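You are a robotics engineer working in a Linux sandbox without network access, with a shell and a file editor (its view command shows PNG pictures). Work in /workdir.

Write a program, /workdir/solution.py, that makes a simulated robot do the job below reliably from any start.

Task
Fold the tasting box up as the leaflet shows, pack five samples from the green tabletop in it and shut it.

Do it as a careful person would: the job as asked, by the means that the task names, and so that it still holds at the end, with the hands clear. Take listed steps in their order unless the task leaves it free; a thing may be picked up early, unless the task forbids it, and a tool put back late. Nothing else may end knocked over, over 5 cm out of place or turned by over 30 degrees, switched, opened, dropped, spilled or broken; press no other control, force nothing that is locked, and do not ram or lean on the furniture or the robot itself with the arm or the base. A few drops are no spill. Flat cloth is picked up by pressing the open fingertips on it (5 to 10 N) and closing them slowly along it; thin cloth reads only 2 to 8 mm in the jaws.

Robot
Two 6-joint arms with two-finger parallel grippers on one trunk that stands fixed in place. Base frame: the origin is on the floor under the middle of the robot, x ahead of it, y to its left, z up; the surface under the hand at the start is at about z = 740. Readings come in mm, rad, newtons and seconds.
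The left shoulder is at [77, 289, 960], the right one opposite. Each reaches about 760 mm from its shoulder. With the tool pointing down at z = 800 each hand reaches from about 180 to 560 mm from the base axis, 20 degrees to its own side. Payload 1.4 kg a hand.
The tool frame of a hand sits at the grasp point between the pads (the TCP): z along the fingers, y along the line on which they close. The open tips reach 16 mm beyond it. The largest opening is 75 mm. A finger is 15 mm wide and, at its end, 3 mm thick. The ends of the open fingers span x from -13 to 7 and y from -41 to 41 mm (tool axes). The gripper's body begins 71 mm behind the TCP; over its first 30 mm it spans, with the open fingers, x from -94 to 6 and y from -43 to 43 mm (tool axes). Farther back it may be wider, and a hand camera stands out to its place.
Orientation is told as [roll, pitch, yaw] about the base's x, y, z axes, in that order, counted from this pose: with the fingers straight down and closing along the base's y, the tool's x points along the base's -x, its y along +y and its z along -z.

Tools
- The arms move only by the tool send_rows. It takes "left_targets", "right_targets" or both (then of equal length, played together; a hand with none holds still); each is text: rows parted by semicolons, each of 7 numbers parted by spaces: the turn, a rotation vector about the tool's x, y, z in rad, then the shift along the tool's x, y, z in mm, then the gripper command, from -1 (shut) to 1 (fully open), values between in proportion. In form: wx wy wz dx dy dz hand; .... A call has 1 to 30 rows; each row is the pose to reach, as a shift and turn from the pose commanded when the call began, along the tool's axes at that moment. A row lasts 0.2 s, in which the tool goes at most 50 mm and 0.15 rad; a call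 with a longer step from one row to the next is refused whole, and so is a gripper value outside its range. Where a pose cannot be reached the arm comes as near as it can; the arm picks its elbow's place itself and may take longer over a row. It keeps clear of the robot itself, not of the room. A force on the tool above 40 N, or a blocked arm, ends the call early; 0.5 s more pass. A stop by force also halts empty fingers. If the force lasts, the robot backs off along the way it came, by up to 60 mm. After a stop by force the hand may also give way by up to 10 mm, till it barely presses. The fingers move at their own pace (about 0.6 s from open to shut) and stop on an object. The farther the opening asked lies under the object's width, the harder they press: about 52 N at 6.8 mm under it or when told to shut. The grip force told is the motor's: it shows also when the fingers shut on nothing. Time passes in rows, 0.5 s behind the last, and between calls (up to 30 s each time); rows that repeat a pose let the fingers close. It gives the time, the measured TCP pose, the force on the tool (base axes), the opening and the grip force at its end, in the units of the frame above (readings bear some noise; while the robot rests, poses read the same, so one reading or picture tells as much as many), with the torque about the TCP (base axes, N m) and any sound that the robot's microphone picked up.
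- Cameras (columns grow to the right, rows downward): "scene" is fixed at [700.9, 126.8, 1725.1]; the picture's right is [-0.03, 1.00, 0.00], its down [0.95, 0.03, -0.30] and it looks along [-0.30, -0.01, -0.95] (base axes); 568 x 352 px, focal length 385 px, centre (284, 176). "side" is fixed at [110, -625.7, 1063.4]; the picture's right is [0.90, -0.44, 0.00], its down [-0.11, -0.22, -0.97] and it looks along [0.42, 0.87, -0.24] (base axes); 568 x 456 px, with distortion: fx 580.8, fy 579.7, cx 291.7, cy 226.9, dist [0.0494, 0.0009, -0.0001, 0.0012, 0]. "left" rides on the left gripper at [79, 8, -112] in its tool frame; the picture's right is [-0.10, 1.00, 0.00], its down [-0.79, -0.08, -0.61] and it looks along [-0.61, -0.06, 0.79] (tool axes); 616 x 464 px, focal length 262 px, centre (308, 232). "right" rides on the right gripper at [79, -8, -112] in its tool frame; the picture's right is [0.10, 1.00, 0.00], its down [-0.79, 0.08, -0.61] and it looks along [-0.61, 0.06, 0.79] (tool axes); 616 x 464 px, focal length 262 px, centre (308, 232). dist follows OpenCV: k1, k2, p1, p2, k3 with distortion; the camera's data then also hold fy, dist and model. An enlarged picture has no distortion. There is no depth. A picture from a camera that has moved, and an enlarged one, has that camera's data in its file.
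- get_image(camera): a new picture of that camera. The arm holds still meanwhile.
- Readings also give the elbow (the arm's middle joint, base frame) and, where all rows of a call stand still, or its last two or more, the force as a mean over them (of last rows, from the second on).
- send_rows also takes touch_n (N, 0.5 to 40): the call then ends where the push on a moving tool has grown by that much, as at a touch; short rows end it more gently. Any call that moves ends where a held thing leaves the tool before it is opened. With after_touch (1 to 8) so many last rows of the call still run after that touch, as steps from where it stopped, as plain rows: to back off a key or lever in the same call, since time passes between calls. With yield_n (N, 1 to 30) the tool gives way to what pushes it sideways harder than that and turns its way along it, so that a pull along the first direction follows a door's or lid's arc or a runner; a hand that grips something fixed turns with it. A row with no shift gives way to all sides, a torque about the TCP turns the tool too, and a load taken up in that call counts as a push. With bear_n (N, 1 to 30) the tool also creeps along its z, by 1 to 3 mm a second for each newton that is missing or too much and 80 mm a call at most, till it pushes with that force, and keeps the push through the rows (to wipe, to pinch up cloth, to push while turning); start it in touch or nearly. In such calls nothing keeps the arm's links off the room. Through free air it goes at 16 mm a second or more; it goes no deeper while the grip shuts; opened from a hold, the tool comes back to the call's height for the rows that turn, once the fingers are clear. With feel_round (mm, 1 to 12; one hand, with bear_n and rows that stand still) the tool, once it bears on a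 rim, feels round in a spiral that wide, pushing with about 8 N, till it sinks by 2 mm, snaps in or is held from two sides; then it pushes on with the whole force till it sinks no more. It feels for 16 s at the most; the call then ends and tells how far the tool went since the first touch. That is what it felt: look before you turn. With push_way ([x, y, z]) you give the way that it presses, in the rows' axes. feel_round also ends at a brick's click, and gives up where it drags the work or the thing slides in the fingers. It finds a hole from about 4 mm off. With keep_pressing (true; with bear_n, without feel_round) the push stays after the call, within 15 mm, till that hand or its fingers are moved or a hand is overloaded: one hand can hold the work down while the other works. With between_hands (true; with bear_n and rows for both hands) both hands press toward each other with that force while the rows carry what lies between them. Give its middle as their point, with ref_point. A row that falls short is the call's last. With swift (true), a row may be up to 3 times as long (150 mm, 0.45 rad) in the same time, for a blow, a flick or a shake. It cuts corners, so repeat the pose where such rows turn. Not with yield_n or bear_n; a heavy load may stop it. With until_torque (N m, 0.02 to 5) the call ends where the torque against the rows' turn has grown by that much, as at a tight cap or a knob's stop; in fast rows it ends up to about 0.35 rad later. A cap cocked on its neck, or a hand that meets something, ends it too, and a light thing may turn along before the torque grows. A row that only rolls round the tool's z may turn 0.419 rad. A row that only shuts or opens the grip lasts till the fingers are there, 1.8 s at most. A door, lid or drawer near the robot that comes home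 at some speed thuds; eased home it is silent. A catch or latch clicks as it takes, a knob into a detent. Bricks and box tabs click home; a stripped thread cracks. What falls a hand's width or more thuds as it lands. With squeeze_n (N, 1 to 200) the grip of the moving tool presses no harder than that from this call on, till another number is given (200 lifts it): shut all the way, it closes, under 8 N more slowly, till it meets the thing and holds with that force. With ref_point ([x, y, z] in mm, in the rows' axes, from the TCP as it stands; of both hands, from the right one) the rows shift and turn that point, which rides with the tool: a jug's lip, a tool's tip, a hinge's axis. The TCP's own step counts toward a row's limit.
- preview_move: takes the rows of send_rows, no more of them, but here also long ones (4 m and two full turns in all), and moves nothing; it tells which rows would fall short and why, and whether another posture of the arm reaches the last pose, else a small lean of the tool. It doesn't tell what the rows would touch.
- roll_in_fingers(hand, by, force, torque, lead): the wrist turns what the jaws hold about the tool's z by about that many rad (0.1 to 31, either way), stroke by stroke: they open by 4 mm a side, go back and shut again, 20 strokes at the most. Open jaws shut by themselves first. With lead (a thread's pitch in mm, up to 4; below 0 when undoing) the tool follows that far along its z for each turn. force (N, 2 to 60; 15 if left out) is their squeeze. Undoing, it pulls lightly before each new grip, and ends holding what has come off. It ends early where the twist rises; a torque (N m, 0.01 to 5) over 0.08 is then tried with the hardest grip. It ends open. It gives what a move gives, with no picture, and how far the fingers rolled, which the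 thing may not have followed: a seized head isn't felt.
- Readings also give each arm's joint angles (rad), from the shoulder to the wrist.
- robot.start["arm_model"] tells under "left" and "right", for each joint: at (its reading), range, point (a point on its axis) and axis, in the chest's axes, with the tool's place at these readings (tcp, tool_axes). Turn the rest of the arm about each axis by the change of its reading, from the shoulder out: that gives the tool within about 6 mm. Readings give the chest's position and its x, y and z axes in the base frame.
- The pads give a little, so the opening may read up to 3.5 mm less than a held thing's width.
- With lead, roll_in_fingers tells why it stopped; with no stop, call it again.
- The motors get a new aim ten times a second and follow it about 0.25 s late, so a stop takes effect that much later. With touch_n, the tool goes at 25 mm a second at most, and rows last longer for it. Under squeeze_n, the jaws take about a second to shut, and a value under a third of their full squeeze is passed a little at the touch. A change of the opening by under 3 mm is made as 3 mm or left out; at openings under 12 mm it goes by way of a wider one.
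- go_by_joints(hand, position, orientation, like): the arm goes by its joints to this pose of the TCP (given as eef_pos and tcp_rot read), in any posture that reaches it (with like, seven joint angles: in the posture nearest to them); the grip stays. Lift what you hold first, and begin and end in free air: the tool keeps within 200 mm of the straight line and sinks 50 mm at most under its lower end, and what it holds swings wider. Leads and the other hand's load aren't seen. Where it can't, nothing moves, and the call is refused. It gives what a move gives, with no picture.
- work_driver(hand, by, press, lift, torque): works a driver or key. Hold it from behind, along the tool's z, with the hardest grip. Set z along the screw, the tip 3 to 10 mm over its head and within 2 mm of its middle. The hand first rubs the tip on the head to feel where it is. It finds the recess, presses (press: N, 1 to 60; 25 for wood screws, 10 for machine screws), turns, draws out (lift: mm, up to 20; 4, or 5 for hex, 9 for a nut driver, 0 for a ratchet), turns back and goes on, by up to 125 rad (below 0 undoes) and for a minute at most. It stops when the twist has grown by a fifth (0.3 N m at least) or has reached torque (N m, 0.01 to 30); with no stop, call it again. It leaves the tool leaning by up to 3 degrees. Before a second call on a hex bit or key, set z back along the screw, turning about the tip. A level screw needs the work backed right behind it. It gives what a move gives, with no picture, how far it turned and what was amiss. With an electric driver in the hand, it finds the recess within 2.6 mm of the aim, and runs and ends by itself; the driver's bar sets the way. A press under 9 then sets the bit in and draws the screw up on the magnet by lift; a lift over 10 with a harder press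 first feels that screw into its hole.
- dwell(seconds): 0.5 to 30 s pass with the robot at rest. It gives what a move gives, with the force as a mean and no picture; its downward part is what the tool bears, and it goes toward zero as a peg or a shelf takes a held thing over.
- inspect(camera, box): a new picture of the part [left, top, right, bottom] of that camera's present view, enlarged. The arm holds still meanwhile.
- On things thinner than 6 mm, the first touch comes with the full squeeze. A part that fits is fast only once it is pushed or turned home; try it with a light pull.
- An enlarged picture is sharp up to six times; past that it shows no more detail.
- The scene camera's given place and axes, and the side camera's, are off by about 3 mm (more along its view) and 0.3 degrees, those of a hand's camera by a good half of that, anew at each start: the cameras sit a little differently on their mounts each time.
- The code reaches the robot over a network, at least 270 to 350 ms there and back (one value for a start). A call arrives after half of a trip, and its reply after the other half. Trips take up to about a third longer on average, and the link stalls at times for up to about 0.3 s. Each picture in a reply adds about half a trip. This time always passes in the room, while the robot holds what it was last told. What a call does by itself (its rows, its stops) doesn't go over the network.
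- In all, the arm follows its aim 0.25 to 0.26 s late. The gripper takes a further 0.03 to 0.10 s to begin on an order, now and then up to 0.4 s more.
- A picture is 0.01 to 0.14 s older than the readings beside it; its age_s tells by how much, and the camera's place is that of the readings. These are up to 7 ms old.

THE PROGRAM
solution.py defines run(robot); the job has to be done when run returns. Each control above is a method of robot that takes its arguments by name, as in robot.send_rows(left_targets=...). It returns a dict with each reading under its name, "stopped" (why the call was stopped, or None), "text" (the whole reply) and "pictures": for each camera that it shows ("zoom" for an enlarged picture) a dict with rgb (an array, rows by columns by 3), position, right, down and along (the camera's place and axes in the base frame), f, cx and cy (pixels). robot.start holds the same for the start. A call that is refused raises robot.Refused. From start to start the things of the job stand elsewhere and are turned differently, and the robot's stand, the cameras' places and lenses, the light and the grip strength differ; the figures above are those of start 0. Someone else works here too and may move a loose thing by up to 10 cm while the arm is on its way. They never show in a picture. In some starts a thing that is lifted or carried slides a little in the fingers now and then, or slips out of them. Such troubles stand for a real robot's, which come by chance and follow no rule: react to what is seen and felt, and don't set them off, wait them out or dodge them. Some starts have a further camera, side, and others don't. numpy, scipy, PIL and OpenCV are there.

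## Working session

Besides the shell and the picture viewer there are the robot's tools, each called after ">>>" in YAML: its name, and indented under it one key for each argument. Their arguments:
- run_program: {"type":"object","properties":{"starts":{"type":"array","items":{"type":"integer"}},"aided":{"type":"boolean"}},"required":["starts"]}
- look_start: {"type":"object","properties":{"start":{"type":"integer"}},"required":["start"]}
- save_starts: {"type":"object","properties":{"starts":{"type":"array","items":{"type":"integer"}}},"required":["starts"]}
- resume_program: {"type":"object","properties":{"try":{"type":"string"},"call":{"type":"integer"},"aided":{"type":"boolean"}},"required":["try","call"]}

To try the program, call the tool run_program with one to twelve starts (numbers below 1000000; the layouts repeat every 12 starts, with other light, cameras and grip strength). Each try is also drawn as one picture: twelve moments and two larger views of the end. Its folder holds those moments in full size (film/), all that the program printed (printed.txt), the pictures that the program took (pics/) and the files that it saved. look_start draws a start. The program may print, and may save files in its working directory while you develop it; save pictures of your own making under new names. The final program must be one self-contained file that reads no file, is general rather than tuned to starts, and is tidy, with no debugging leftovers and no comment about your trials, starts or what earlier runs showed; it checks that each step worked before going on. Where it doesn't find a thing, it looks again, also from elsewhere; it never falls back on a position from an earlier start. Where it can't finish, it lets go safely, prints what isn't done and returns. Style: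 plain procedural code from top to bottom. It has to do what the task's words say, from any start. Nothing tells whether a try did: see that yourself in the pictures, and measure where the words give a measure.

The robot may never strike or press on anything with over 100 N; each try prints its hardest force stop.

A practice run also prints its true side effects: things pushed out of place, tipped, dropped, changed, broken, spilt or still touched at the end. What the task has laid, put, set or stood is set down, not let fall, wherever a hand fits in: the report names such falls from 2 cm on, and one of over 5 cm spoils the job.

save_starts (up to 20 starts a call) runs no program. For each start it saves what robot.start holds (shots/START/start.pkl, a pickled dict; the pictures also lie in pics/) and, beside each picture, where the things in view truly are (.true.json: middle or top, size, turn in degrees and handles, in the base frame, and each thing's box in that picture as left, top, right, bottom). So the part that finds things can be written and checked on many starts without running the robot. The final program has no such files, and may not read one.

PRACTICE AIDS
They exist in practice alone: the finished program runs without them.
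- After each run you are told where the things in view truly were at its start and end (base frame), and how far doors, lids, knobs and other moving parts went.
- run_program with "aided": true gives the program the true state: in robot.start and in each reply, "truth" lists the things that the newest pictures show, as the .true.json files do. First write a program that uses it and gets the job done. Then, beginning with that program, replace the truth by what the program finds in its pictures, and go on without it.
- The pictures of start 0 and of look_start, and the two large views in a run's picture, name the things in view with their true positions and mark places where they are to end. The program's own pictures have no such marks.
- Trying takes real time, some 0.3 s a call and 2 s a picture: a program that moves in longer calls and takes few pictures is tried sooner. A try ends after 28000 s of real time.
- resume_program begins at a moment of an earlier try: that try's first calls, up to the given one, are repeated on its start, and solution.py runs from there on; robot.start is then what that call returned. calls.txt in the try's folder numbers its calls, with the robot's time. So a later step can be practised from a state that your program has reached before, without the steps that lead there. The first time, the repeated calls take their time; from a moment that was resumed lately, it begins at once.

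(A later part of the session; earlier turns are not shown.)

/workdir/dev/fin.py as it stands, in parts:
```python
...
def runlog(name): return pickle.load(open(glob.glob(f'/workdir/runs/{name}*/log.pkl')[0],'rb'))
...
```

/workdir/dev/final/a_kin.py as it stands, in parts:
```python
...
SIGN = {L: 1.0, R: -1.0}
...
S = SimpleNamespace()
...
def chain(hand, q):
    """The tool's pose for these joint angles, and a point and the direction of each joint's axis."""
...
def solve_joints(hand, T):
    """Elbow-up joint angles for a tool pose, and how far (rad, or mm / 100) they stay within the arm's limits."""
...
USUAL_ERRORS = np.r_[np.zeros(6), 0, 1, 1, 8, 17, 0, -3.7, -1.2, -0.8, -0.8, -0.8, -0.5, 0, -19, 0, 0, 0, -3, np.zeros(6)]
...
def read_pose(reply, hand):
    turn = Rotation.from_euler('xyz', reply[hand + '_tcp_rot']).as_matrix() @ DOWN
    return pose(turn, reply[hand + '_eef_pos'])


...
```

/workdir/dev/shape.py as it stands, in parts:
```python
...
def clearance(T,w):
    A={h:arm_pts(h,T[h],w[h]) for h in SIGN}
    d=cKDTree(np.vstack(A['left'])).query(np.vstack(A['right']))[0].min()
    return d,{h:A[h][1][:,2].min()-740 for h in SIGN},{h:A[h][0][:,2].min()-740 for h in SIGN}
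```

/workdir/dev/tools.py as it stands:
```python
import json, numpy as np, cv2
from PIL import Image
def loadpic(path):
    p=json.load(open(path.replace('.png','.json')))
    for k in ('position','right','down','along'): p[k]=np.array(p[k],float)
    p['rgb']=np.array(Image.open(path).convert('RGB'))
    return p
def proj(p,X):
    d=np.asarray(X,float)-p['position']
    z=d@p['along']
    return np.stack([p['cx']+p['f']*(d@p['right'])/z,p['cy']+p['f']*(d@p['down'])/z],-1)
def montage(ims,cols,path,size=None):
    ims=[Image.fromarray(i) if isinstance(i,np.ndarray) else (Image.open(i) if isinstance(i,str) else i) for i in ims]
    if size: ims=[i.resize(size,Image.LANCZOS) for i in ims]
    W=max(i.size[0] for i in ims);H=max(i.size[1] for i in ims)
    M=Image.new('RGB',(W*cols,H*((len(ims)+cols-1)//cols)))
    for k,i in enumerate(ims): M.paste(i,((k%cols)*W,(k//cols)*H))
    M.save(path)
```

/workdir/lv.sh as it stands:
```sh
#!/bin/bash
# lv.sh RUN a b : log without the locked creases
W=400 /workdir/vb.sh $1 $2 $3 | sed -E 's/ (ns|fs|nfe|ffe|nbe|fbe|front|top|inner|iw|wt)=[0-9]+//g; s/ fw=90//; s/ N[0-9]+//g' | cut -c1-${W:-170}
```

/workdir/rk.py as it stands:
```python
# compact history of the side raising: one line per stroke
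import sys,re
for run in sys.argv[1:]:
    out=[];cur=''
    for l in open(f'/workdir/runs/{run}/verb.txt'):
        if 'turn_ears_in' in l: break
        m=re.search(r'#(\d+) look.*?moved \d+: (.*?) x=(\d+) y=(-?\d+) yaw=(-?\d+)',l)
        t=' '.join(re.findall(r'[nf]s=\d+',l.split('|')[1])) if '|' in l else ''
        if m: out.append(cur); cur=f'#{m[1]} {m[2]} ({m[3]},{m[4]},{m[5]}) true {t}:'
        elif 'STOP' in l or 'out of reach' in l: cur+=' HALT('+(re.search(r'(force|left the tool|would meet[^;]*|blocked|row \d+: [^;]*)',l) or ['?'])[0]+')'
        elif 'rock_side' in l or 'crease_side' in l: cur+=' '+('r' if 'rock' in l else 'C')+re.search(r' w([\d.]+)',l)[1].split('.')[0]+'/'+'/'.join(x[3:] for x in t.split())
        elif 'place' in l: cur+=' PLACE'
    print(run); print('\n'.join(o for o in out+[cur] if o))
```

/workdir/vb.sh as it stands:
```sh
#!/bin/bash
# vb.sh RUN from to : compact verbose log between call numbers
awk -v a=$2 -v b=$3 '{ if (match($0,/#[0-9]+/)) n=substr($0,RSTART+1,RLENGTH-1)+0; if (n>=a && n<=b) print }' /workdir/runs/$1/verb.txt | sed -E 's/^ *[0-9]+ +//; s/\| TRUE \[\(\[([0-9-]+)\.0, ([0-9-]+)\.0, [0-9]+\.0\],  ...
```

```bash
cd /workdir
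python3 rk.py 056_start15 056_start17 056_start20 | cut -c1-150; W=150 ./vb.sh 056_start15 168 183
```

```text
056_start15
#71 ns=-1 (508,188,16) true : r75/ r65/ r64/15 r51/6
#78 ns=5 (505,186,16) true ns=6: r75/6 r65/6 r63/16 r50/6
#85 ns=4 (504,185,16) true ns=6: r75/6 r65/6 r63/22 r48/21 r46/29 r46/37
#94 ns=10 (510,188,16) true ns=11: r75/11 r65/12 r49/25 r46/34 r46/41 r46/48
#103 ns=19 (513,190,17) true ns=20: r75/20 r63/20 r56/36 r45/42 r44/51 r44/58
#112 ns=25 (517,192,18) true ns=27: r75/27 r64/27 r45/43 r42/51 r42/58 r41/66
#121 ns=32 (522,196,18) true ns=32: PLACE
#124 ns=31 (522,196,18) true ns=32:
#128 ns=34 (393,200,13) true ns=32:
#131 ns=33 fs=-1 (394,200,13) true : r74/ r67/ r66/16 r45/5
#138 ns=31 fs=2 (395,199,14) true fs=5: r74/5 r64/5 r63/21 r45/8
#145 ns=33 fs=5 (387,197,13) true fs=8: r74/8 r66/9 r54/22 r47/30 r47/40 r46/49
#154 ns=34 fs=19 (377,194,12) true fs=20: r74/20 r66/20 r46/34
#160 ns=34 fs=21 (366,193,11) true fs=21: r75/21 r66/21 r51/37 r44/46 r43/56 r41/67
#169 ns=34 fs=29 (360,190,11) true fs=30: r75/30 r61/32 r43/50 r37/61 r33/74 HALT(left the tool)
056_start17
 PLACE r75/ r68/ r67/17 r51/8
#85 fs=8 (407,159,15) true fs=8: r74/8 r67/9 r65/25 r54/32 r46/34 r46/43
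#94 fs=15 (396,157,14) true fs=16: r74/16 r66/16 r63/34 r51/39 r46/46 r45/56
#103 fs=25 (388,154,13) true fs=24: r74/24 r66/24 r57/41 r43/47 r43/58 r38/70
#112 fs=33 (383,151,12) true fs=32: r74/32 r66/32 r47/70 r12/109
#119 fs=58 (371,147,11) true fs=56: C75/56 C30/133
#125 fs=80 (369,145,11) true fs=79: PLACE
#128 fs=80 (369,145,11) true fs=79:
#132 fs=78 (438,179,1) true fs=79:
#135 fs=82 (438,179,1) true fs=79: r75/ r63/79 r62/15/79 r61/31/79 r47/38/78 r46/50/78
#144 ns=22 fs=81 (443,180,1) true ns=21 fs=78: r75/21 r58/21/78 r54/39/78 r49/55/78 r37/64/78 r36/77/78
#153 ns=40 fs=81 (447,180,1) true ns=38 fs=78: r75/38/78 r46/48/78 r25/87/78
#159 ns=45 fs=81 (452,182,1) true ns=43 fs=78: C74/42/78 HALT(force)
#163 ns=44 fs=81 (469,182,2) true ns=43 fs=78: PLACE
#167 ns=46 fs=79 (470,182,2) true ns=43 fs=78:
#170 ns=43 fs=81 (446,181,1) true ns=43 fs=78:
#173 ns=45 fs=80 (445,181,1) true ns=43 fs=78: C74/42/78 C23/118/77
#179 ns=70 fs=81 (450,181,2) true ns=69 fs=77: C74/69/77 C29/135/77
#185 ns=81 fs=80 (450,182,2) true ns=80 fs=77:
056_start20
 PLACE
#79 fs=4 (396,155,-9) true : r75/ r69/ r68/17 r37/7
#86 fs=10 (396,155,-9) true fs=7: r74/7 r67/8 r61/23 r47/24 r46/34 r46/43
#95 fs=15 (391,155,-9) true fs=16: r75/16 r67/17 r56/32 r46/40 r45/50 r45/59
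#104 fs=24 (388,155,-10) true fs=25: r74/25 r66/25 r55/43 r43/50 r41/61 r34/76
#113 fs=35 (386,154,-10) true fs=34: r75/34 r54/54 r27/99
#119 fs=51 (380,155,-11) true fs=50: C74/50 C26/117
#125 fs=69 (372,156,-12) true fs=68: C75/68 C30/136
#131 fs=81 (372,155,-12) true fs=80: PLACE
#134 fs=81 (372,155,-12) true fs=80:
#138 fs=80 (409,162,-0) true fs=80:
#141 fs=79 (409,162,-0) true fs=80: r75/80 r63/80 r63/15/80 r61/27/80 r38/8/80
#149 ns=7 fs=79 (405,161,-1) true ns=8 fs=80: r74/8 r63/8/80 r61/24/80 r58/35/80 r46/38/80 r46/48/80
#158 ns=20 fs=79 (409,161,-0) true ns=19 fs=80: r75/19/80 r63/19/80 r59/36/80 r51/46/80 r44/53/80 r44/63/80
#167 ns=31 fs=79 (411,162,-0) true ns=30 fs=80: r74/30/80 r62/30/80 r56/48/80 r40/56/80 r39/68/80 r38/76/80
#176 ns=40 fs=79 (417,164,0) true ns=38 fs=80: r74/38/80 r50/57/80 r25/97/80
#182 ns=50 fs=79 (415,165,0) true ns=48 fs=80: C74/48/80 HALT(force)
#186 ns=47 fs=80 (430,167,1) true ns=48 fs=79:
#190 ns=49 fs=80 (430,167,1) true ns=48 fs=79: C74/48/79 C24/118/79
#196 ns=69 fs=80 (433,168,1) true ns=68 fs=79: C75/68/79 C27/134/79
#202 ns=81 fs=80 (432,168,1) true ns=80 fs=79:
#169 look l moved 7: ns=34 fs=29 x=360 y=190 yaw=11 |355,193,11 fs=30
#170 rock_side l[111 10 -1] e[0 0 -3] F[3 -1 8] w75 N0 |355,193,11 fs=30
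#171 rock_side l[109 9 -3] e[1 -1 -2] F[4 0 22] w61.9 N9 |357,193,11 fs=32
#172 rock_side l[109 8 3] e[1 -2 -2] F[4 -1 16] w43 N3 |352,192,10 fs=50
#173 rock_side l[106 8 6] e[8 -2 -1] F[5 0 14] w37.5 N12 |350,192,10 fs=61
#174 rock_side l[103 7 11] e[10 -3 3] F[5 -1 12] w33.6 N8 |350,192,10 fs=74
#175 send_rows STOP stopped in row 6 (left hand): the held thing left the tool; the commanded pose is now the measured one {'stopped in row 6 (left ha
#176 let_go l[65 6 108] e[3 -3 -2] F[0 1 -3] w24.2 N1 |360,171,26 fs=65
#179 let_go l[37 8 142] e[1 -2 -5] F[0 2 -5] w46.2 N0 |351,168,41 fs=59
#180 send_rows {'heard': 'thud'}
#180 regain l[41 5 189] e[6 -5 -1] F[0 1 -4] w46.2 N0 |376,9,-5 
#182 persist l[-26 302 195] e[-1 2 0] F[-5 -4 -3] w75 N0 r[-204 -647 194] e[-2 -3 -1] F[0 0 0] w75 N0 |375,16,-6 
STUCK the box was lost from sight
```

```bash
cd /workdir && for r in 19:245:275 20:262:276 17:244:258; do IFS=: read s a b <<< "$r"; W=400 ./vb.sh 056_start$s $a $b | sed -E 's/ (ns|fs|nbe|fbe)=[0-9]+//g' | cut -c1-130; echo; done
```

```text
#245 look r moved 8: front=42 nfe=83 ffe=80 x=401 y=66 yaw=1 |409,65,1 iw=1 wt=1 fw=40 nfe=85 ffe=78
#247 roll_front r[26 -74 33] e[-9 -4 -8] F[-5 -5 8] w60 N0 |410,65,1 wt=97 fw=90 iw=31 ffe=92 nfe=90
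#248 roll_front r[22 -72 9] e[-13 1 -4] F[7 8 0] w8.4 N60 |409,64,1 fw=90 iw=110 wt=70 ffe=90 nfe=90
#249 lock_front r[27 -71 21] e[-8 2 -4] F[0 1 -4] w22.4 N0 |410,64,1 iw=108 fw=90 wt=70 ffe=90 nfe=90
#250 lock_front r[27 -72 21] e[-8 1 -4] F[-1 1 1] w8.6 N40 |410,64,1 iw=110 fw=90 wt=70 ffe=90 nfe=90
#251 push_till_click r[26 -71 20] e[-9 2 -1] F[0 0 13] w8.6 N40 |410,64,1 iw=110 fw=90 wt=70 ffe=90 nfe=90
#252 push_till_click r[24 -71 18] e[-11 2 1] F[0 0 21] w8.6 N40 |410,64,1 iw=110 fw=90 wt=70 ffe=90 nfe=90
#253 push_till_click r[23 -73 15] e[-12 0 2] F[-4 -1 27] w8.6 N40 |410,64,1 iw=110 fw=90 wt=70 ffe=90 nfe=90
#254 push_till_click r[22 -73 13] e[-13 0 3] F[-1 0 29] w8.6 N40 |410,64,1 iw=110 fw=90 wt=70 ffe=90 nfe=90
#255 settle r[27 -70 62] e[-8 3 -6] F[6 6 -2] w0 N41 |410,64,1 iw=62 wt=50 fw=52 ffe=82 nfe=87
#256 settle r[33 -73 69] e[-2 0 1] F[-8 -7 -1] w0 N41 |410,64,1 iw=62 wt=50 fw=52 ffe=82 nfe=87
#257 push_till_click r[31 -74 57] e[-4 -1 3] F[-3 -2 7] w0 N41 |410,64,1 iw=62 wt=50 fw=52 ffe=83 nfe=87
#258 push_till_click r[30 -74 53] e[-5 -1 1] F[1 4 18] w0 N42 |410,64,1 iw=64 wt=50 fw=52 ffe=83 nfe=86
#259 push_till_click r[27 -74 47] e[-8 -1 -4] F[-1 1 23] w0 N41 |410,64,1 iw=69 wt=52 fw=52 ffe=87 nfe=87
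#260 lock_front r[32 -65 53] e[-3 8 28] F[0 2 13] w22 N0 |410,64,1 iw=67 wt=52 fw=58 ffe=93 nfe=91
#261 lock_front r[33 -69 53] e[-2 4 28] F[2 2 14] w0 N20 |410,64,1 iw=64 wt=54 fw=65 ffe=97 nfe=100
#262 push_till_click r[31 -69 50] e[-4 4 29] F[0 0 24] w0 N21 |410,64,1 iw=62 wt=56 fw=65 ffe=97 nfe=100
#263 push_till_click r[27 -71 43] e[-8 2 26] F[-3 -2 30] w0 N20 |410,64,1 iw=60 wt=58 fw=64 ffe=96 nfe=99
#264 send_rows STOP stopped in row 5 (right hand): the arm was blocked; the commanded pose is now the measured one {'stopped in ro
#265 let_go r[22 -74 95] e[-1 -2 -15] F[1 -1 -3] w22 N0 |411,64,2 iw=61 wt=52 fw=52 ffe=83 nfe=87
#266 let_go l[-75 46 145] e[24 -15 35] F[-2 -2 -4] w24 N0 |431,61,3 iw=60 wt=49 fw=51 nfe=85 ffe=80
#267 look moved 23: front=53 top=85 inner=95 nfe=83 ffe=80 x=423 y=62 yaw=3 |431,61,3 iw=60 wt=49 fw=51 nfe=85 ffe=80
#268 take_side l[-82 27 105] e[21 -15 35] F[-4 3 0] w50 N0 |431,61,3 iw=60 wt=49 fw=51 nfe=85 ffe=80
#270 look l moved 1: front=54 top=83 inner=95 nfe=83 ffe=80 x=424 y=61 yaw=3 |431,61,3 iw=60 wt=49 fw=51 nfe=85 ffe=80
#271 pinch l[-73 24 52] e[23 -18 37] F[-6 0 1] w0 N46 |431,61,3 iw=60 wt=49 fw=51 nfe=85 ffe=80
#272 let_go r[-12 -69 140] e[1 -1 -14] F[0 -1 -3] w44 N0 |431,61,3 iw=60 nfe=85 wt=49 fw=51 ffe=80
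#273 let_go l[-73 44 150] e[24 -15 40] F[-1 -1 -3] w22 N0 |431,61,3 iw=60 wt=49 nfe=85 fw=51 ffe=80
#274 look moved 1: front=54 top=83 inner=95 nfe=83 ffe=80 x=423 y=62 yaw=3 |431,61,3 iw=60 wt=49 nfe=85 fw=51 ffe=80
#275 take_side l[-84 27 105] e[19 -15 35] F[1 1 2] w50 N0 |431,61,3 iw=60 wt=49 nfe=85 fw=51 ffe=80

#262 look r moved 11: front=38 nfe=87 ffe=78 x=403 y=64 yaw=0 |404,65,0 iw=1 wt=1 ffe=78 fw=36 nfe=86
#264 roll_front r[36 -74 37] e[1 -4 -4] F[-4 -6 7] w60.7 N1 |404,65,0 wt=98 fw=90 iw=21 ffe=91 nfe=90
#265 roll_front r[36 -72 20] e[1 1 7] F[5 4 2] w10.5 N27 |404,64,0 iw=107 fw=90 wt=69 ffe=90 nfe=90
#266 lock_front r[38 -74 27] e[3 -1 2] F[-1 -1 -4] w21.6 N0 |404,64,0 wt=70 iw=108 fw=90 ffe=90 nfe=90
#267 lock_front r[38 -73 27] e[3 0 2] F[2 3 0] w8.8 N25 |404,64,0 wt=70 iw=110 fw=90 ffe=90 nfe=90
#268 push_till_click r[37 -72 25] e[2 1 4] F[-2 0 11] w8.8 N26 |404,64,0 wt=70 iw=110 fw=90 ffe=90 nfe=90
#269 push_till_click r[34 -73 21] e[-1 0 4] F[3 3 21] w8.8 N26 |404,64,0 wt=70 iw=110 fw=90 ffe=90 nfe=90
#270 push_till_click r[34 -73 20] e[-1 0 7] F[2 3 26] w8.8 N26 |404,64,0 wt=71 iw=109 fw=90 ffe=90 nfe=90
#271 push_till_click r[34 -73 19] e[-1 0 9] F[1 2 28] w8.8 N27 |404,64,0 wt=73 iw=108 fw=90 ffe=90 nfe=90
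#272 settle r[37 -73 69] e[2 0 1] F[7 8 -1] w0 N38 |404,64,0 wt=75 iw=104 fw=90 ffe=90 nfe=90
#273 push_till_click r[33 -76 53] e[-2 -3 -1] F[1 -1 5] w0 N38 |404,64,0 wt=76 iw=103 fw=90 ffe=90 nfe=90
#274 send_rows {'heard': 'click, click'}
#274 push_till_click r[31 -74 50] e[-4 -1 -2] F[1 1 17] w0 N37 |404,64,0 wt=81 iw=98 fw=90 ffe=90 nfe=90
#276 work_on_front l[-95 44 79] e[3 1 -1] F[-1 1 -3] w30 N0 r[32 -171 114] e[2 -1 4] F[6 2 0] w30 N0 |404,64,0 wt=81 nfe=90 fw=90 

#244 look r moved 13: front=40 nfe=81 ffe=78 x=445 y=60 yaw=-0 |449,54,0 iw=1 wt=1 nfe=85 fw=38 ffe=78
#246 roll_front r[35 -73 39] e[0 -3 -2] F[-7 -6 8] w60.2 N0 |449,54,0 wt=98 fw=90 iw=19 ffe=93 nfe=90
#247 roll_front r[34 -73 19] e[-1 0 6] F[11 7 0] w8.5 N51 |449,53,0 iw=110 fw=90 wt=70 ffe=90 nfe=90
#248 lock_front r[34 -73 25] e[-1 0 0] F[-1 0 -4] w21.4 N0 |449,53,0 wt=70 iw=109 fw=90 ffe=90 nfe=90
#249 lock_front r[35 -73 28] e[0 0 3] F[-2 0 1] w8.8 N26 |449,53,0 wt=69 iw=111 fw=90 ffe=90 nfe=90
#250 push_till_click r[35 -73 27] e[0 0 6] F[4 3 12] w8.8 N26 |449,53,0 wt=69 iw=111 fw=90 ffe=90 nfe=90
#251 push_till_click r[34 -73 25] e[-1 0 8] F[1 1 21] w8.8 N26 |449,53,0 wt=70 iw=110 fw=90 ffe=90 nfe=90
#252 push_till_click r[32 -75 22] e[-3 -2 9] F[0 0 26] w8.8 N27 |449,53,0 wt=72 iw=108 fw=90 ffe=90 nfe=90
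#253 push_till_click r[32 -75 21] e[-3 -2 11] F[1 1 29] w8.8 N27 |449,53,0 wt=77 iw=104 fw=90 ffe=90 nfe=90
#254 settle r[34 -72 68] e[-1 1 0] F[12 9 0] w0 N18 |449,53,0 wt=77 iw=102 fw=90 ffe=90 nfe=90
#255 push_till_click r[32 -74 54] e[-3 -1 0] F[1 0 6] w0 N18 |449,53,0 wt=79 iw=100 fw=90 ffe=90 nfe=90
#256 send_rows {'heard': 'click, click'}
#256 push_till_click r[30 -74 51] e[-5 -1 -1] F[4 4 18] w0 N18 |449,53,0 wt=82 iw=97 fw=90 ffe=90 nfe=90
#258 work_on_front l[-97 41 80] e[2 1 0] F[0 0 -4] w30.3 N0 r[32 -172 112] e[2 -2 2] F[8 0 0] w29.9 N0 |450,53,0 wt=82 fw=90 nfe=9
```

```bash
cd /workdir && W=130 ./vb.sh 056_start17 159 162;  W=130 ./vb.sh 056_start17 173 175; W=130 ./vb.sh 056_start20 182 185; W=130 ./vb.sh 056_start20 190 192; grep -h "STOP" runs/056_start{17,19,20}/verb.txt | grep -o "#[0-9]* \|'force at the stop[^]]*]\|'[a-z ]*force[a-z ]*': \[[^]]*]" | head; python3 - <<'E'
exec(open('/workdir/dev/fin.py').read())
S.arm={h:SimpleNamespace(errors=USUAL_ERRORS) for h in SIGN}
for run,ns in (('056_start17',(160,161)),('056_start20',(183,184))):
  for e in runlog(run)['log']:
    if e['n'] in ns:
        r=e['r']; cmd=e['arm']['left'][0]; qc,mc=solve_joints(L,cmd); qm,m=solve_joints(L,read_pose(r,L)); print(e['n'],qc,'%.2f'%mc,qm,'%.2f'%m,r['left_wrist_force'],r['left_wrist_torque'],[ (k,v) for k,v in r.items() if 'stop' in k and k!='stopped'][:1] if 0 else '')
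E
```

```text
#159 look l moved 6: ns=45 fs=81 x=452 y=182 yaw=1 |456,176,1 ns=43 fs=78
#160 crease_side l[-97 8 1] e[-3 -2 -2] F[1 -2 18] w74.8 N0 |459,177,1 ns=42 fs=78
#161 send_rows STOP stopped in row 3 (left hand): FORCE
#162 let_go l[-89 6 108] e[4 -2 -2] F[0 -1 -3] w74.8 N0 |473,177,2 ns=43 fs=78
#173 look l moved 1: ns=45 fs=80 x=445 y=181 yaw=1 |449,175,1 ns=43 fs=78
#174 crease_side l[-96 10 1] e[-2 0 -2] F[2 -3 17] w74.8 N0 |452,176,2 ns=42 fs=78
#175 crease_side l[-75 7 6] e[-6 -3 0] F[-8 0 18] w23.1 N2 |453,175,2 ns=118 fs=77
#182 look l moved 2: ns=50 fs=79 x=415 y=165 yaw=0 |415,167,0 ns=48 fs=80
#183 crease_side l[-94 10 1] e[-3 0 -2] F[0 -2 17] w74.5 N0 |415,167,0 ns=48 fs=80
#184 send_rows STOP stopped in row 2 (left hand): FORCE
#185 let_go l[-87 9 107] e[5 -2 -3] F[-1 -1 -3] w74.8 N0 |429,168,1 ns=48 fs=79
#190 look l moved 0: ns=49 fs=80 x=430 y=167 yaw=1 |429,168,1 ns=48 fs=79
#191 crease_side l[-94 10 1] e[-2 0 -2] F[1 -2 16] w74.8 N0 |430,168,1 ns=48 fs=79
#192 crease_side l[-74 9 6] e[-7 -1 0] F[-7 1 16] w24.4 N3 |432,168,1 ns=118 fs=79
#161 
#105 
#264 
#184 
160 [ 0.45  0.68  2.04  0.57  1.45 -1.07] 0.96 [ 0.45  0.61  1.99  0.59  1.52 -1.06] 0.95 [0.8, -2.4, 17.8] [-0.01, -0.71, 0.0] 
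161 [ 0.34  1.11  1.28  1.13  1.37 -1.25] 0.41 [ 0.45  0.61  1.98  0.6   1.53 -1.07] 0.94 [-0.1, -0.8, 3.0] [0.01, -0.3, -0.01] 
183 [ 0.56  0.53  2.27  0.42  1.47 -0.97] 0.78 [ 0.57  0.47  2.23  0.4   1.52 -0.97] 0.82 [0.0, -1.6, 16.8] [0.08, -0.39, -0.01] 
184 [ 0.42  0.91  1.65  0.88  1.34 -1.19] 0.65 [ 0.57  0.46  2.23  0.4   1.53 -0.97] 0.82 [-0.2, 0.4, 4.2] [0.0, -0.22, -0.02] 
```

```bash
cd /workdir && python3 - <<'E'
exec(open('/workdir/dev/fin.py').read())
for run in ('056_start19','056_start17','056_start20','055_start5'):
  G=runlog(run)['log']; o=[]
  for i,e in enumerate(G):
    if e['r'].get('stopped') or any('out of reach' in k for k in e['r']):
        h='right' if 'left hand' in str(e['r']['stopped'])+str([k for k in e['r'] if 'reach' in k]) else 'left'
        d=lambda e:(np.array(e['r'][h+'_eef_pos'])-e['arm'][h][0][:3,3]).round()
        print(run,e['n'],h,'meas-cmd before',d(G[i-1]),'after',d(e),d(G[min(i+3,len(G)-1)]),str(e['r']['stopped'])[:60])
for run in ('056_start19','056_start17'):
  G=runlog(run)['log']
  print([ (e['n'],(np.array(e['r']['right_eef_pos'])-e['arm']['right'][0][:3,3]).round().astype(int).tolist()) for e in G if e['n'] in (60,68,186,188,190,232,233,240)])
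E
W=150 ./lv.sh 056_start20 319 345 | grep -v settle; W=150 ./lv.sh 056_start20 366 443 | grep -i -B2 -A3 "let_go" | sed -E 's/\|.*//' | head -20
```

```text
056_start19 105 right meas-cmd before [-1.  1. -3.] after [-2.  1. -3.] [-2.  1. -3.] stopped in row 8 (left hand): the force on the tool passed i
#319 bring_tray l[212 331 194] e[2 -1 -1] F[-5 -5 -4] w74.8 r[-47 -63 15] e[3 -2 6] F[6 3 0] w8.6 |425,120,55 bw=42
#320 look_at_tray r[-52 -65 10] e[-2 -4 1] F[-10 -4 3] w8.6 |430,109,55 bw=42
#321 look moved 14: back=42 lid=-3 nw=1 x=421 y=116 yaw=55 tip=32 |431,110,55 fw=90 bw=42
#322 bring_tray l[211 369 -47] e[-6 3 0] F[3 2 3] w74.8 |431,110,55 bw=42
place back=42 lid=-3 nw=1 x=435 y=115 yaw=60 room 99
#323 look_at_tray r[-42 -75 17] e[-2 -5 2] F[-12 -4 2] w8.6 |445,109,60 bw=42
#324 look moved 2: back=42 lid=-3 nw=3 x=437 y=114 yaw=60 tip=30 |445,109,60 fw=90 bw=42
#326 send_rows {'right hand out of reach, approached as far as the arm can': 'row 2 (row 2: the arm would meet the other arm; short by 6 mm and 0.035 
#327 send_rows {'right hand out of reach, approached as far as the arm can': 'row 1 (row 1: the arm would meet the other arm; short by 10 mm and 0.087
#328 let_go r[-62 -87 106] e[6 -9 -4] F[-2 0 -3] w30.7 |435,114,60 bw=38
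#329 look moved 2: back=41 lid=-3 nw=1 fw=92 x=435 y=114 yaw=60 |435,114,60 bw=38
#331 bring_tray l[240 320 196] e[1 3 1] F[0 0 3] w74.8 |435,114,60 bw=38
#333 hold_tray r[-42 -73 72] e[0 0 -2] F[0 -1 3] w35.7 |435,114,60 bw=38
#335 look r moved 1: back=41 lid=-3 nw=2 fw=92 x=435 y=114 yaw=60 |435,114,60 bw=38
#338 pinch r[-41 -73 15] e[1 0 1] F[3 0 5] w8.4 |435,113,60 bw=38
#339 look_at_tray r[-42 -75 17] e[0 -2 3] F[-8 -3 2] w8.6 |446,106,60 bw=38
#340 look moved 4: back=38 lid=-3 nw=4 fw=91 x=437 y=110 yaw=60 tip=31 |446,106,60 bw=38
#342 look_at_tray l[-131 210 153] e[-5 0 8] F[2 -6 3] w61.7 r[-36 -75 17] e[3 -4 5] F[-11 -3 2] w8.6 |450,107,59 lf=-7
#344 look l moved 2: back=40 lid=-3 nw=4 fw=91 x=438 y=110 yaw=60 tip=29 |446,106,59 lf=-7
#380 pack_one r[69 4 85] e[7 2 7] F[-4 -2 -1] w31.3 
#381 look_at_sample r[-31 -348 51] e[0 -4 -2] F[0 1 3] w55.2 
#383 let_go r[-25 -360 109] e[4 1 -1] F[0 2 -3] w75 
#384 look moved 0: back=41 lid=-3 flap=51 nw=92 fw=88 x=422 y=86 yaw=0 
#385 find_samples r[-145 -565 194] e[0 0 -1] F[0 1 -3] w75 
samples [[574, -327, -28], [418, -182, 5], [507, -226, -2], [459, -239, 0]]Traceback (most recent call last):
  File "<stdin>", line 8, in <module>
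  File "<stdin>", line 7, in <lambda>
KeyError: 'left_eef_pos'
```

```bash
cd /workdir && cat dev/shape.py | head -40; python3 - <<'E'
exec(open('/workdir/dev/fin.py').read())
sys.path.insert(0,'/workdir/dev'); import shape
G=runlog('056_start20')['log']
for e in G:
    if e['n'] in (325,326,327,341,342):
        r=e['r']; T={h:read_pose(r,h) for h in SIGN}; C={h:e['arm'][h][0] for h in SIGN}
        print(e['n'],[v for k,v in r.items() if 'reach' in k],'meas',round(shape.clearance(T,{h:r[h+'_gripper_width'] for h in SIGN})[0]),'cmd',round(shape.clearance(C,{h:r[h+'_gripper_width'] for h in SIGN})[0]))
        for h in SIGN: print('   ',h,T[h][:3,3].round(),T[h][:3,2].round(2),chain(h,solve_joints(h,T[h])[0])[1][2:5].round().tolist())
for run in ('056_start19','056_start17'):
  G=[e for e in runlog(run)['log'] if 'right_eef_pos' in e['r']]
  print([ (e['n'],(np.array(e['r']['right_eef_pos'])-e['arm']['right'][0][:3,3]).round().astype(int).tolist()) for e in G if e['n'] in (68,186,188,232,233,240,243,244)])
E
```

```text
# point clouds of the hand and arm for offline clearance checks
import numpy as np
from scipy.spatial import cKDTree
from kin import *
def hexa(c8, n=5):
    g=np.linspace(0,1,n); P=[]
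    for a in g:
        for b in g:
            for c in g:
                if min(a,b,c)==0 or max(a,b,c)==1:
                    w=np.array([(a if i&4 else 1-a)*(b if i&2 else 1-b)*(c if i&1 else 1-c) for i in range(8)]); P.append(w@c8)
    return np.array(P)
def boxpts(lo,hi,n=5): return hexa(np.array([[(hi if i&4 else lo)[0],(hi if i&2 else lo)[1],(hi if i&1 else lo)[2]] for i in range(8)],float),n)
def tube(a,b,r,n=6):
    a,b=np.array(a,float),np.array(b,float);d=(b-a)/np.linalg.norm(b-a);e=np.cross(d,[.3,.5,.8]);e/=np.linalg.norm(e);f=np.cross(d,e)
    return np.array([a+(b-a)*s+r*(np.cos(t)*e+np.sin(t)*f) for s in np.linspace(0,1,n) for t in np.arange(10)*np.pi/5]+[a,b])
FING=hexa(np.array([[x,y,z] for (xs,ys,z) in (((-13,7),(0,3),16),((-94,6),(0,23),-49)) for x in xs for y in ys],float),7)
CARR=boxpts((-94,0,-65),(6,25,-49),5)
BODY=np.vstack([boxpts((-94,-43,-78),(6,43,-62),7),boxpts((-94,-20,-101),(-70,20,-78),3),tube((-44,0,-78),(-44,0,-175),30),tube((-14,0,-112),(70,0,-112),7,4),boxpts((64,-22,-128),(94,22,-96),3)])
def hand_pts(w):
    f=np.vstack([FING,CARR])+[0,w/2,0]
    return np.vstack([f,f*[1,-1,1]]),BODY
def arm_pts(h,T,w):
    q,m=ik(h,T);_,P,A,L=fk(h,q,True);f,b=hand_pts(w);y=300*SIGN[h];z=960+324
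    rest=[apply(T,b),apply(L[3],tube((399,y,z+35),(399,y,z+97),33,3)),apply(L[3],tube((325,y,z+10),(399,y,z+45),25,3)),apply(L[3],tube((325,y-35,z),(325,y+35,z),35,3)),apply(L[2],tube((120,y,z),(300,y,z),32,8)),tube(P[1],P[2],40,8)]
    return apply(T,f),np.vstack(rest)
def clearance(T,w):
    A={h:arm_pts(h,T[h],w[h]) for h in SIGN}
    d=cKDTree(np.vstack(A['left'])).query(np.vstack(A['right']))[0].min()
    return d,{h:A[h][1][:,2].min()-740 for h in SIGN},{h:A[h][0][:,2].min()-740 for h in SIGN}
325 [] meas 35 cmd 36
    left [ 304.   56. 1029.] [ 0.34 -0.14 -0.93] [[84.0, 264.0, 1223.0], [223.0, 56.0, 1256.0], [236.0, 37.0, 1186.0]]
    right [472.  42. 776.] [ 0.24  0.54 -0.8 ] [[244.0, -169.0, 1125.0], [421.0, -42.0, 998.0], [453.0, -19.0, 935.0]]
326 ['row 2 (row 2: the arm would meet the other arm; short by 6.0 mm and 0.035 rad)'] meas 42 cmd 87
    left [ 288.   34. 1036.] [ 0.35 -0.18 -0.92] [[80.0, 264.0, 1223.0], [200.0, 45.0, 1260.0], [212.0, 24.0, 1190.0]]
    right [473.  39. 777.] [ 0.23  0.55 -0.81] [[245.0, -171.0, 1125.0], [425.0, -46.0, 1000.0], [457.0, -23.0, 937.0]]
327 ['row 1 (row 1: the arm would meet the other arm; short by 10.0 mm and 0.087 rad)'] meas 43 cmd 32
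    left [ 288.   33. 1036.] [ 0.35 -0.18 -0.92] [[80.0, 264.0, 1223.0], [200.0, 45.0, 1260.0], [212.0, 24.0, 1190.0]]
    right [472.  37. 776.] [ 0.22  0.55 -0.81] [[246.0, -171.0, 1124.0], [426.0, -47.0, 998.0], [458.0, -25.0, 935.0]]
341 [] meas 43 cmd 43
    left [ 297.   53. 1034.] [ 0.39 -0.17 -0.9 ] [[75.0, 275.0, 1224.0], [206.0, 62.0, 1257.0], [220.0, 40.0, 1188.0]]
    right [473.  40. 777.] [ 0.23  0.54 -0.81] [[245.0, -170.0, 1125.0], [425.0, -44.0, 1000.0], [457.0, -22.0, 937.0]]
342 [] meas 93 cmd 102
    left [ 279.   32. 1040.] [ 0.39 -0.21 -0.89] [[72.0, 276.0, 1224.0], [184.0, 52.0, 1259.0], [196.0, 27.0, 1191.0]]
    right [488.  29. 770.] [-0.06  0.69 -0.72] [[293.0, -181.0, 1067.0], [504.0, -74.0, 980.0], [527.0, -62.0, 911.0]]
[(68, [0, 0, -3]), (240, [-2, 3, -12]), (243, [-9, 5, -10])]
[(186, [-1, 1, 0]), (233, [-1, 2, 7])]
```

```bash
cd /workdir && for s in 19 17; do W=200 ./vb.sh 056_start$s 186 244 | grep -o "#[0-9]* [a-z_]* .*r\[[^]]*] e[^]]*] F[^]]*]" | sed -E 's/ l\[.*N[0-9]+ r/ r/' | awk '{printf "%s; ", $0}' | cut -c1-1500; echo; done
```

```text
#194 work_on_ears r[-130 -637 195] e[-1 1 0] F[0 0 1]; #195 settle r[68 -161 11] e[-10 7 -3] F[0 0 3]; #196 settle r[78 -171 13] e[0 -3 -1] F[-10 -4 2]; #197 settle r[77 -169 14] e[-1 -1 0] F[-7 -3 1]; #198 work_on_ears r[77 -169 0] e[-1 -1 -3] F[3 1 12]; #219 work_on_ears r[79 -167 4] e[-1 1 1] F[2 -2 3]; #220 settle r[-83 -165 13] e[-8 3 -1] F[1 0 4]; #221 settle r[-78 -169 12] e[-3 -1 -2] F[-4 -2 3]; #222 settle r[-76 -168 13] e[-1 0 -1] F[-3 1 0]; #223 work_on_ears r[-78 -166 2] e[-3 2 -1] F[-2 -1 16]; #230 work_on_ears r[-73 -167 6] e[2 4 3] F[-2 -2 4]; #231 work_on_ears r[-6 -229 108] e[-6 1 -2] F[-7 -1 -1]; #240 raise_front r[30 -197 97] e[-5 1 -4] F[8 3 -2]; #243 roll_front r[31 -195 57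] e[-5 2 -4] F[8 1 -1]; 

#193 work_on_ears r[-147 -645 197] e[-5 -3 2] F[0 0 0]; #194 settle r[75 -164 17] e[-3 4 3] F[-2 0 2]; #195 settle r[81 -169 15] e[3 -1 1] F[-12 -3 2]; #196 settle r[78 -170 11] e[0 -2 -3] F[14 5 -3]; #197 settle r[79 -169 13] e[1 -1 -1] F[-3 -2 -3]; #198 work_on_ears r[78 -171 1] e[0 -3 -2] F[6 0 14]; #219 work_on_ears r[79 -169 3] e[-1 0 0] F[-6 -4 4]; #220 settle r[-75 -167 18] e[0 1 4] F[1 -1 4]; #221 settle r[-75 -167 16] e[0 1 2] F[2 0 4]; #222 work_on_ears r[-77 -170 2] e[-2 -2 -1] F[0 -2 14]; #229 work_on_ears r[-78 -169 4] e[-1 1 1] F[-2 -3 5]; #230 work_on_ears r[1 -231 113] e[1 -1 3] F[-8 -3 -1]; #239 raise_front r[36 -199 102] e[1 0 1] F[10 2 -2]; #242 roll_front r[35 -198 62] e[0 -1 0] F[9 1 -2]; 
```

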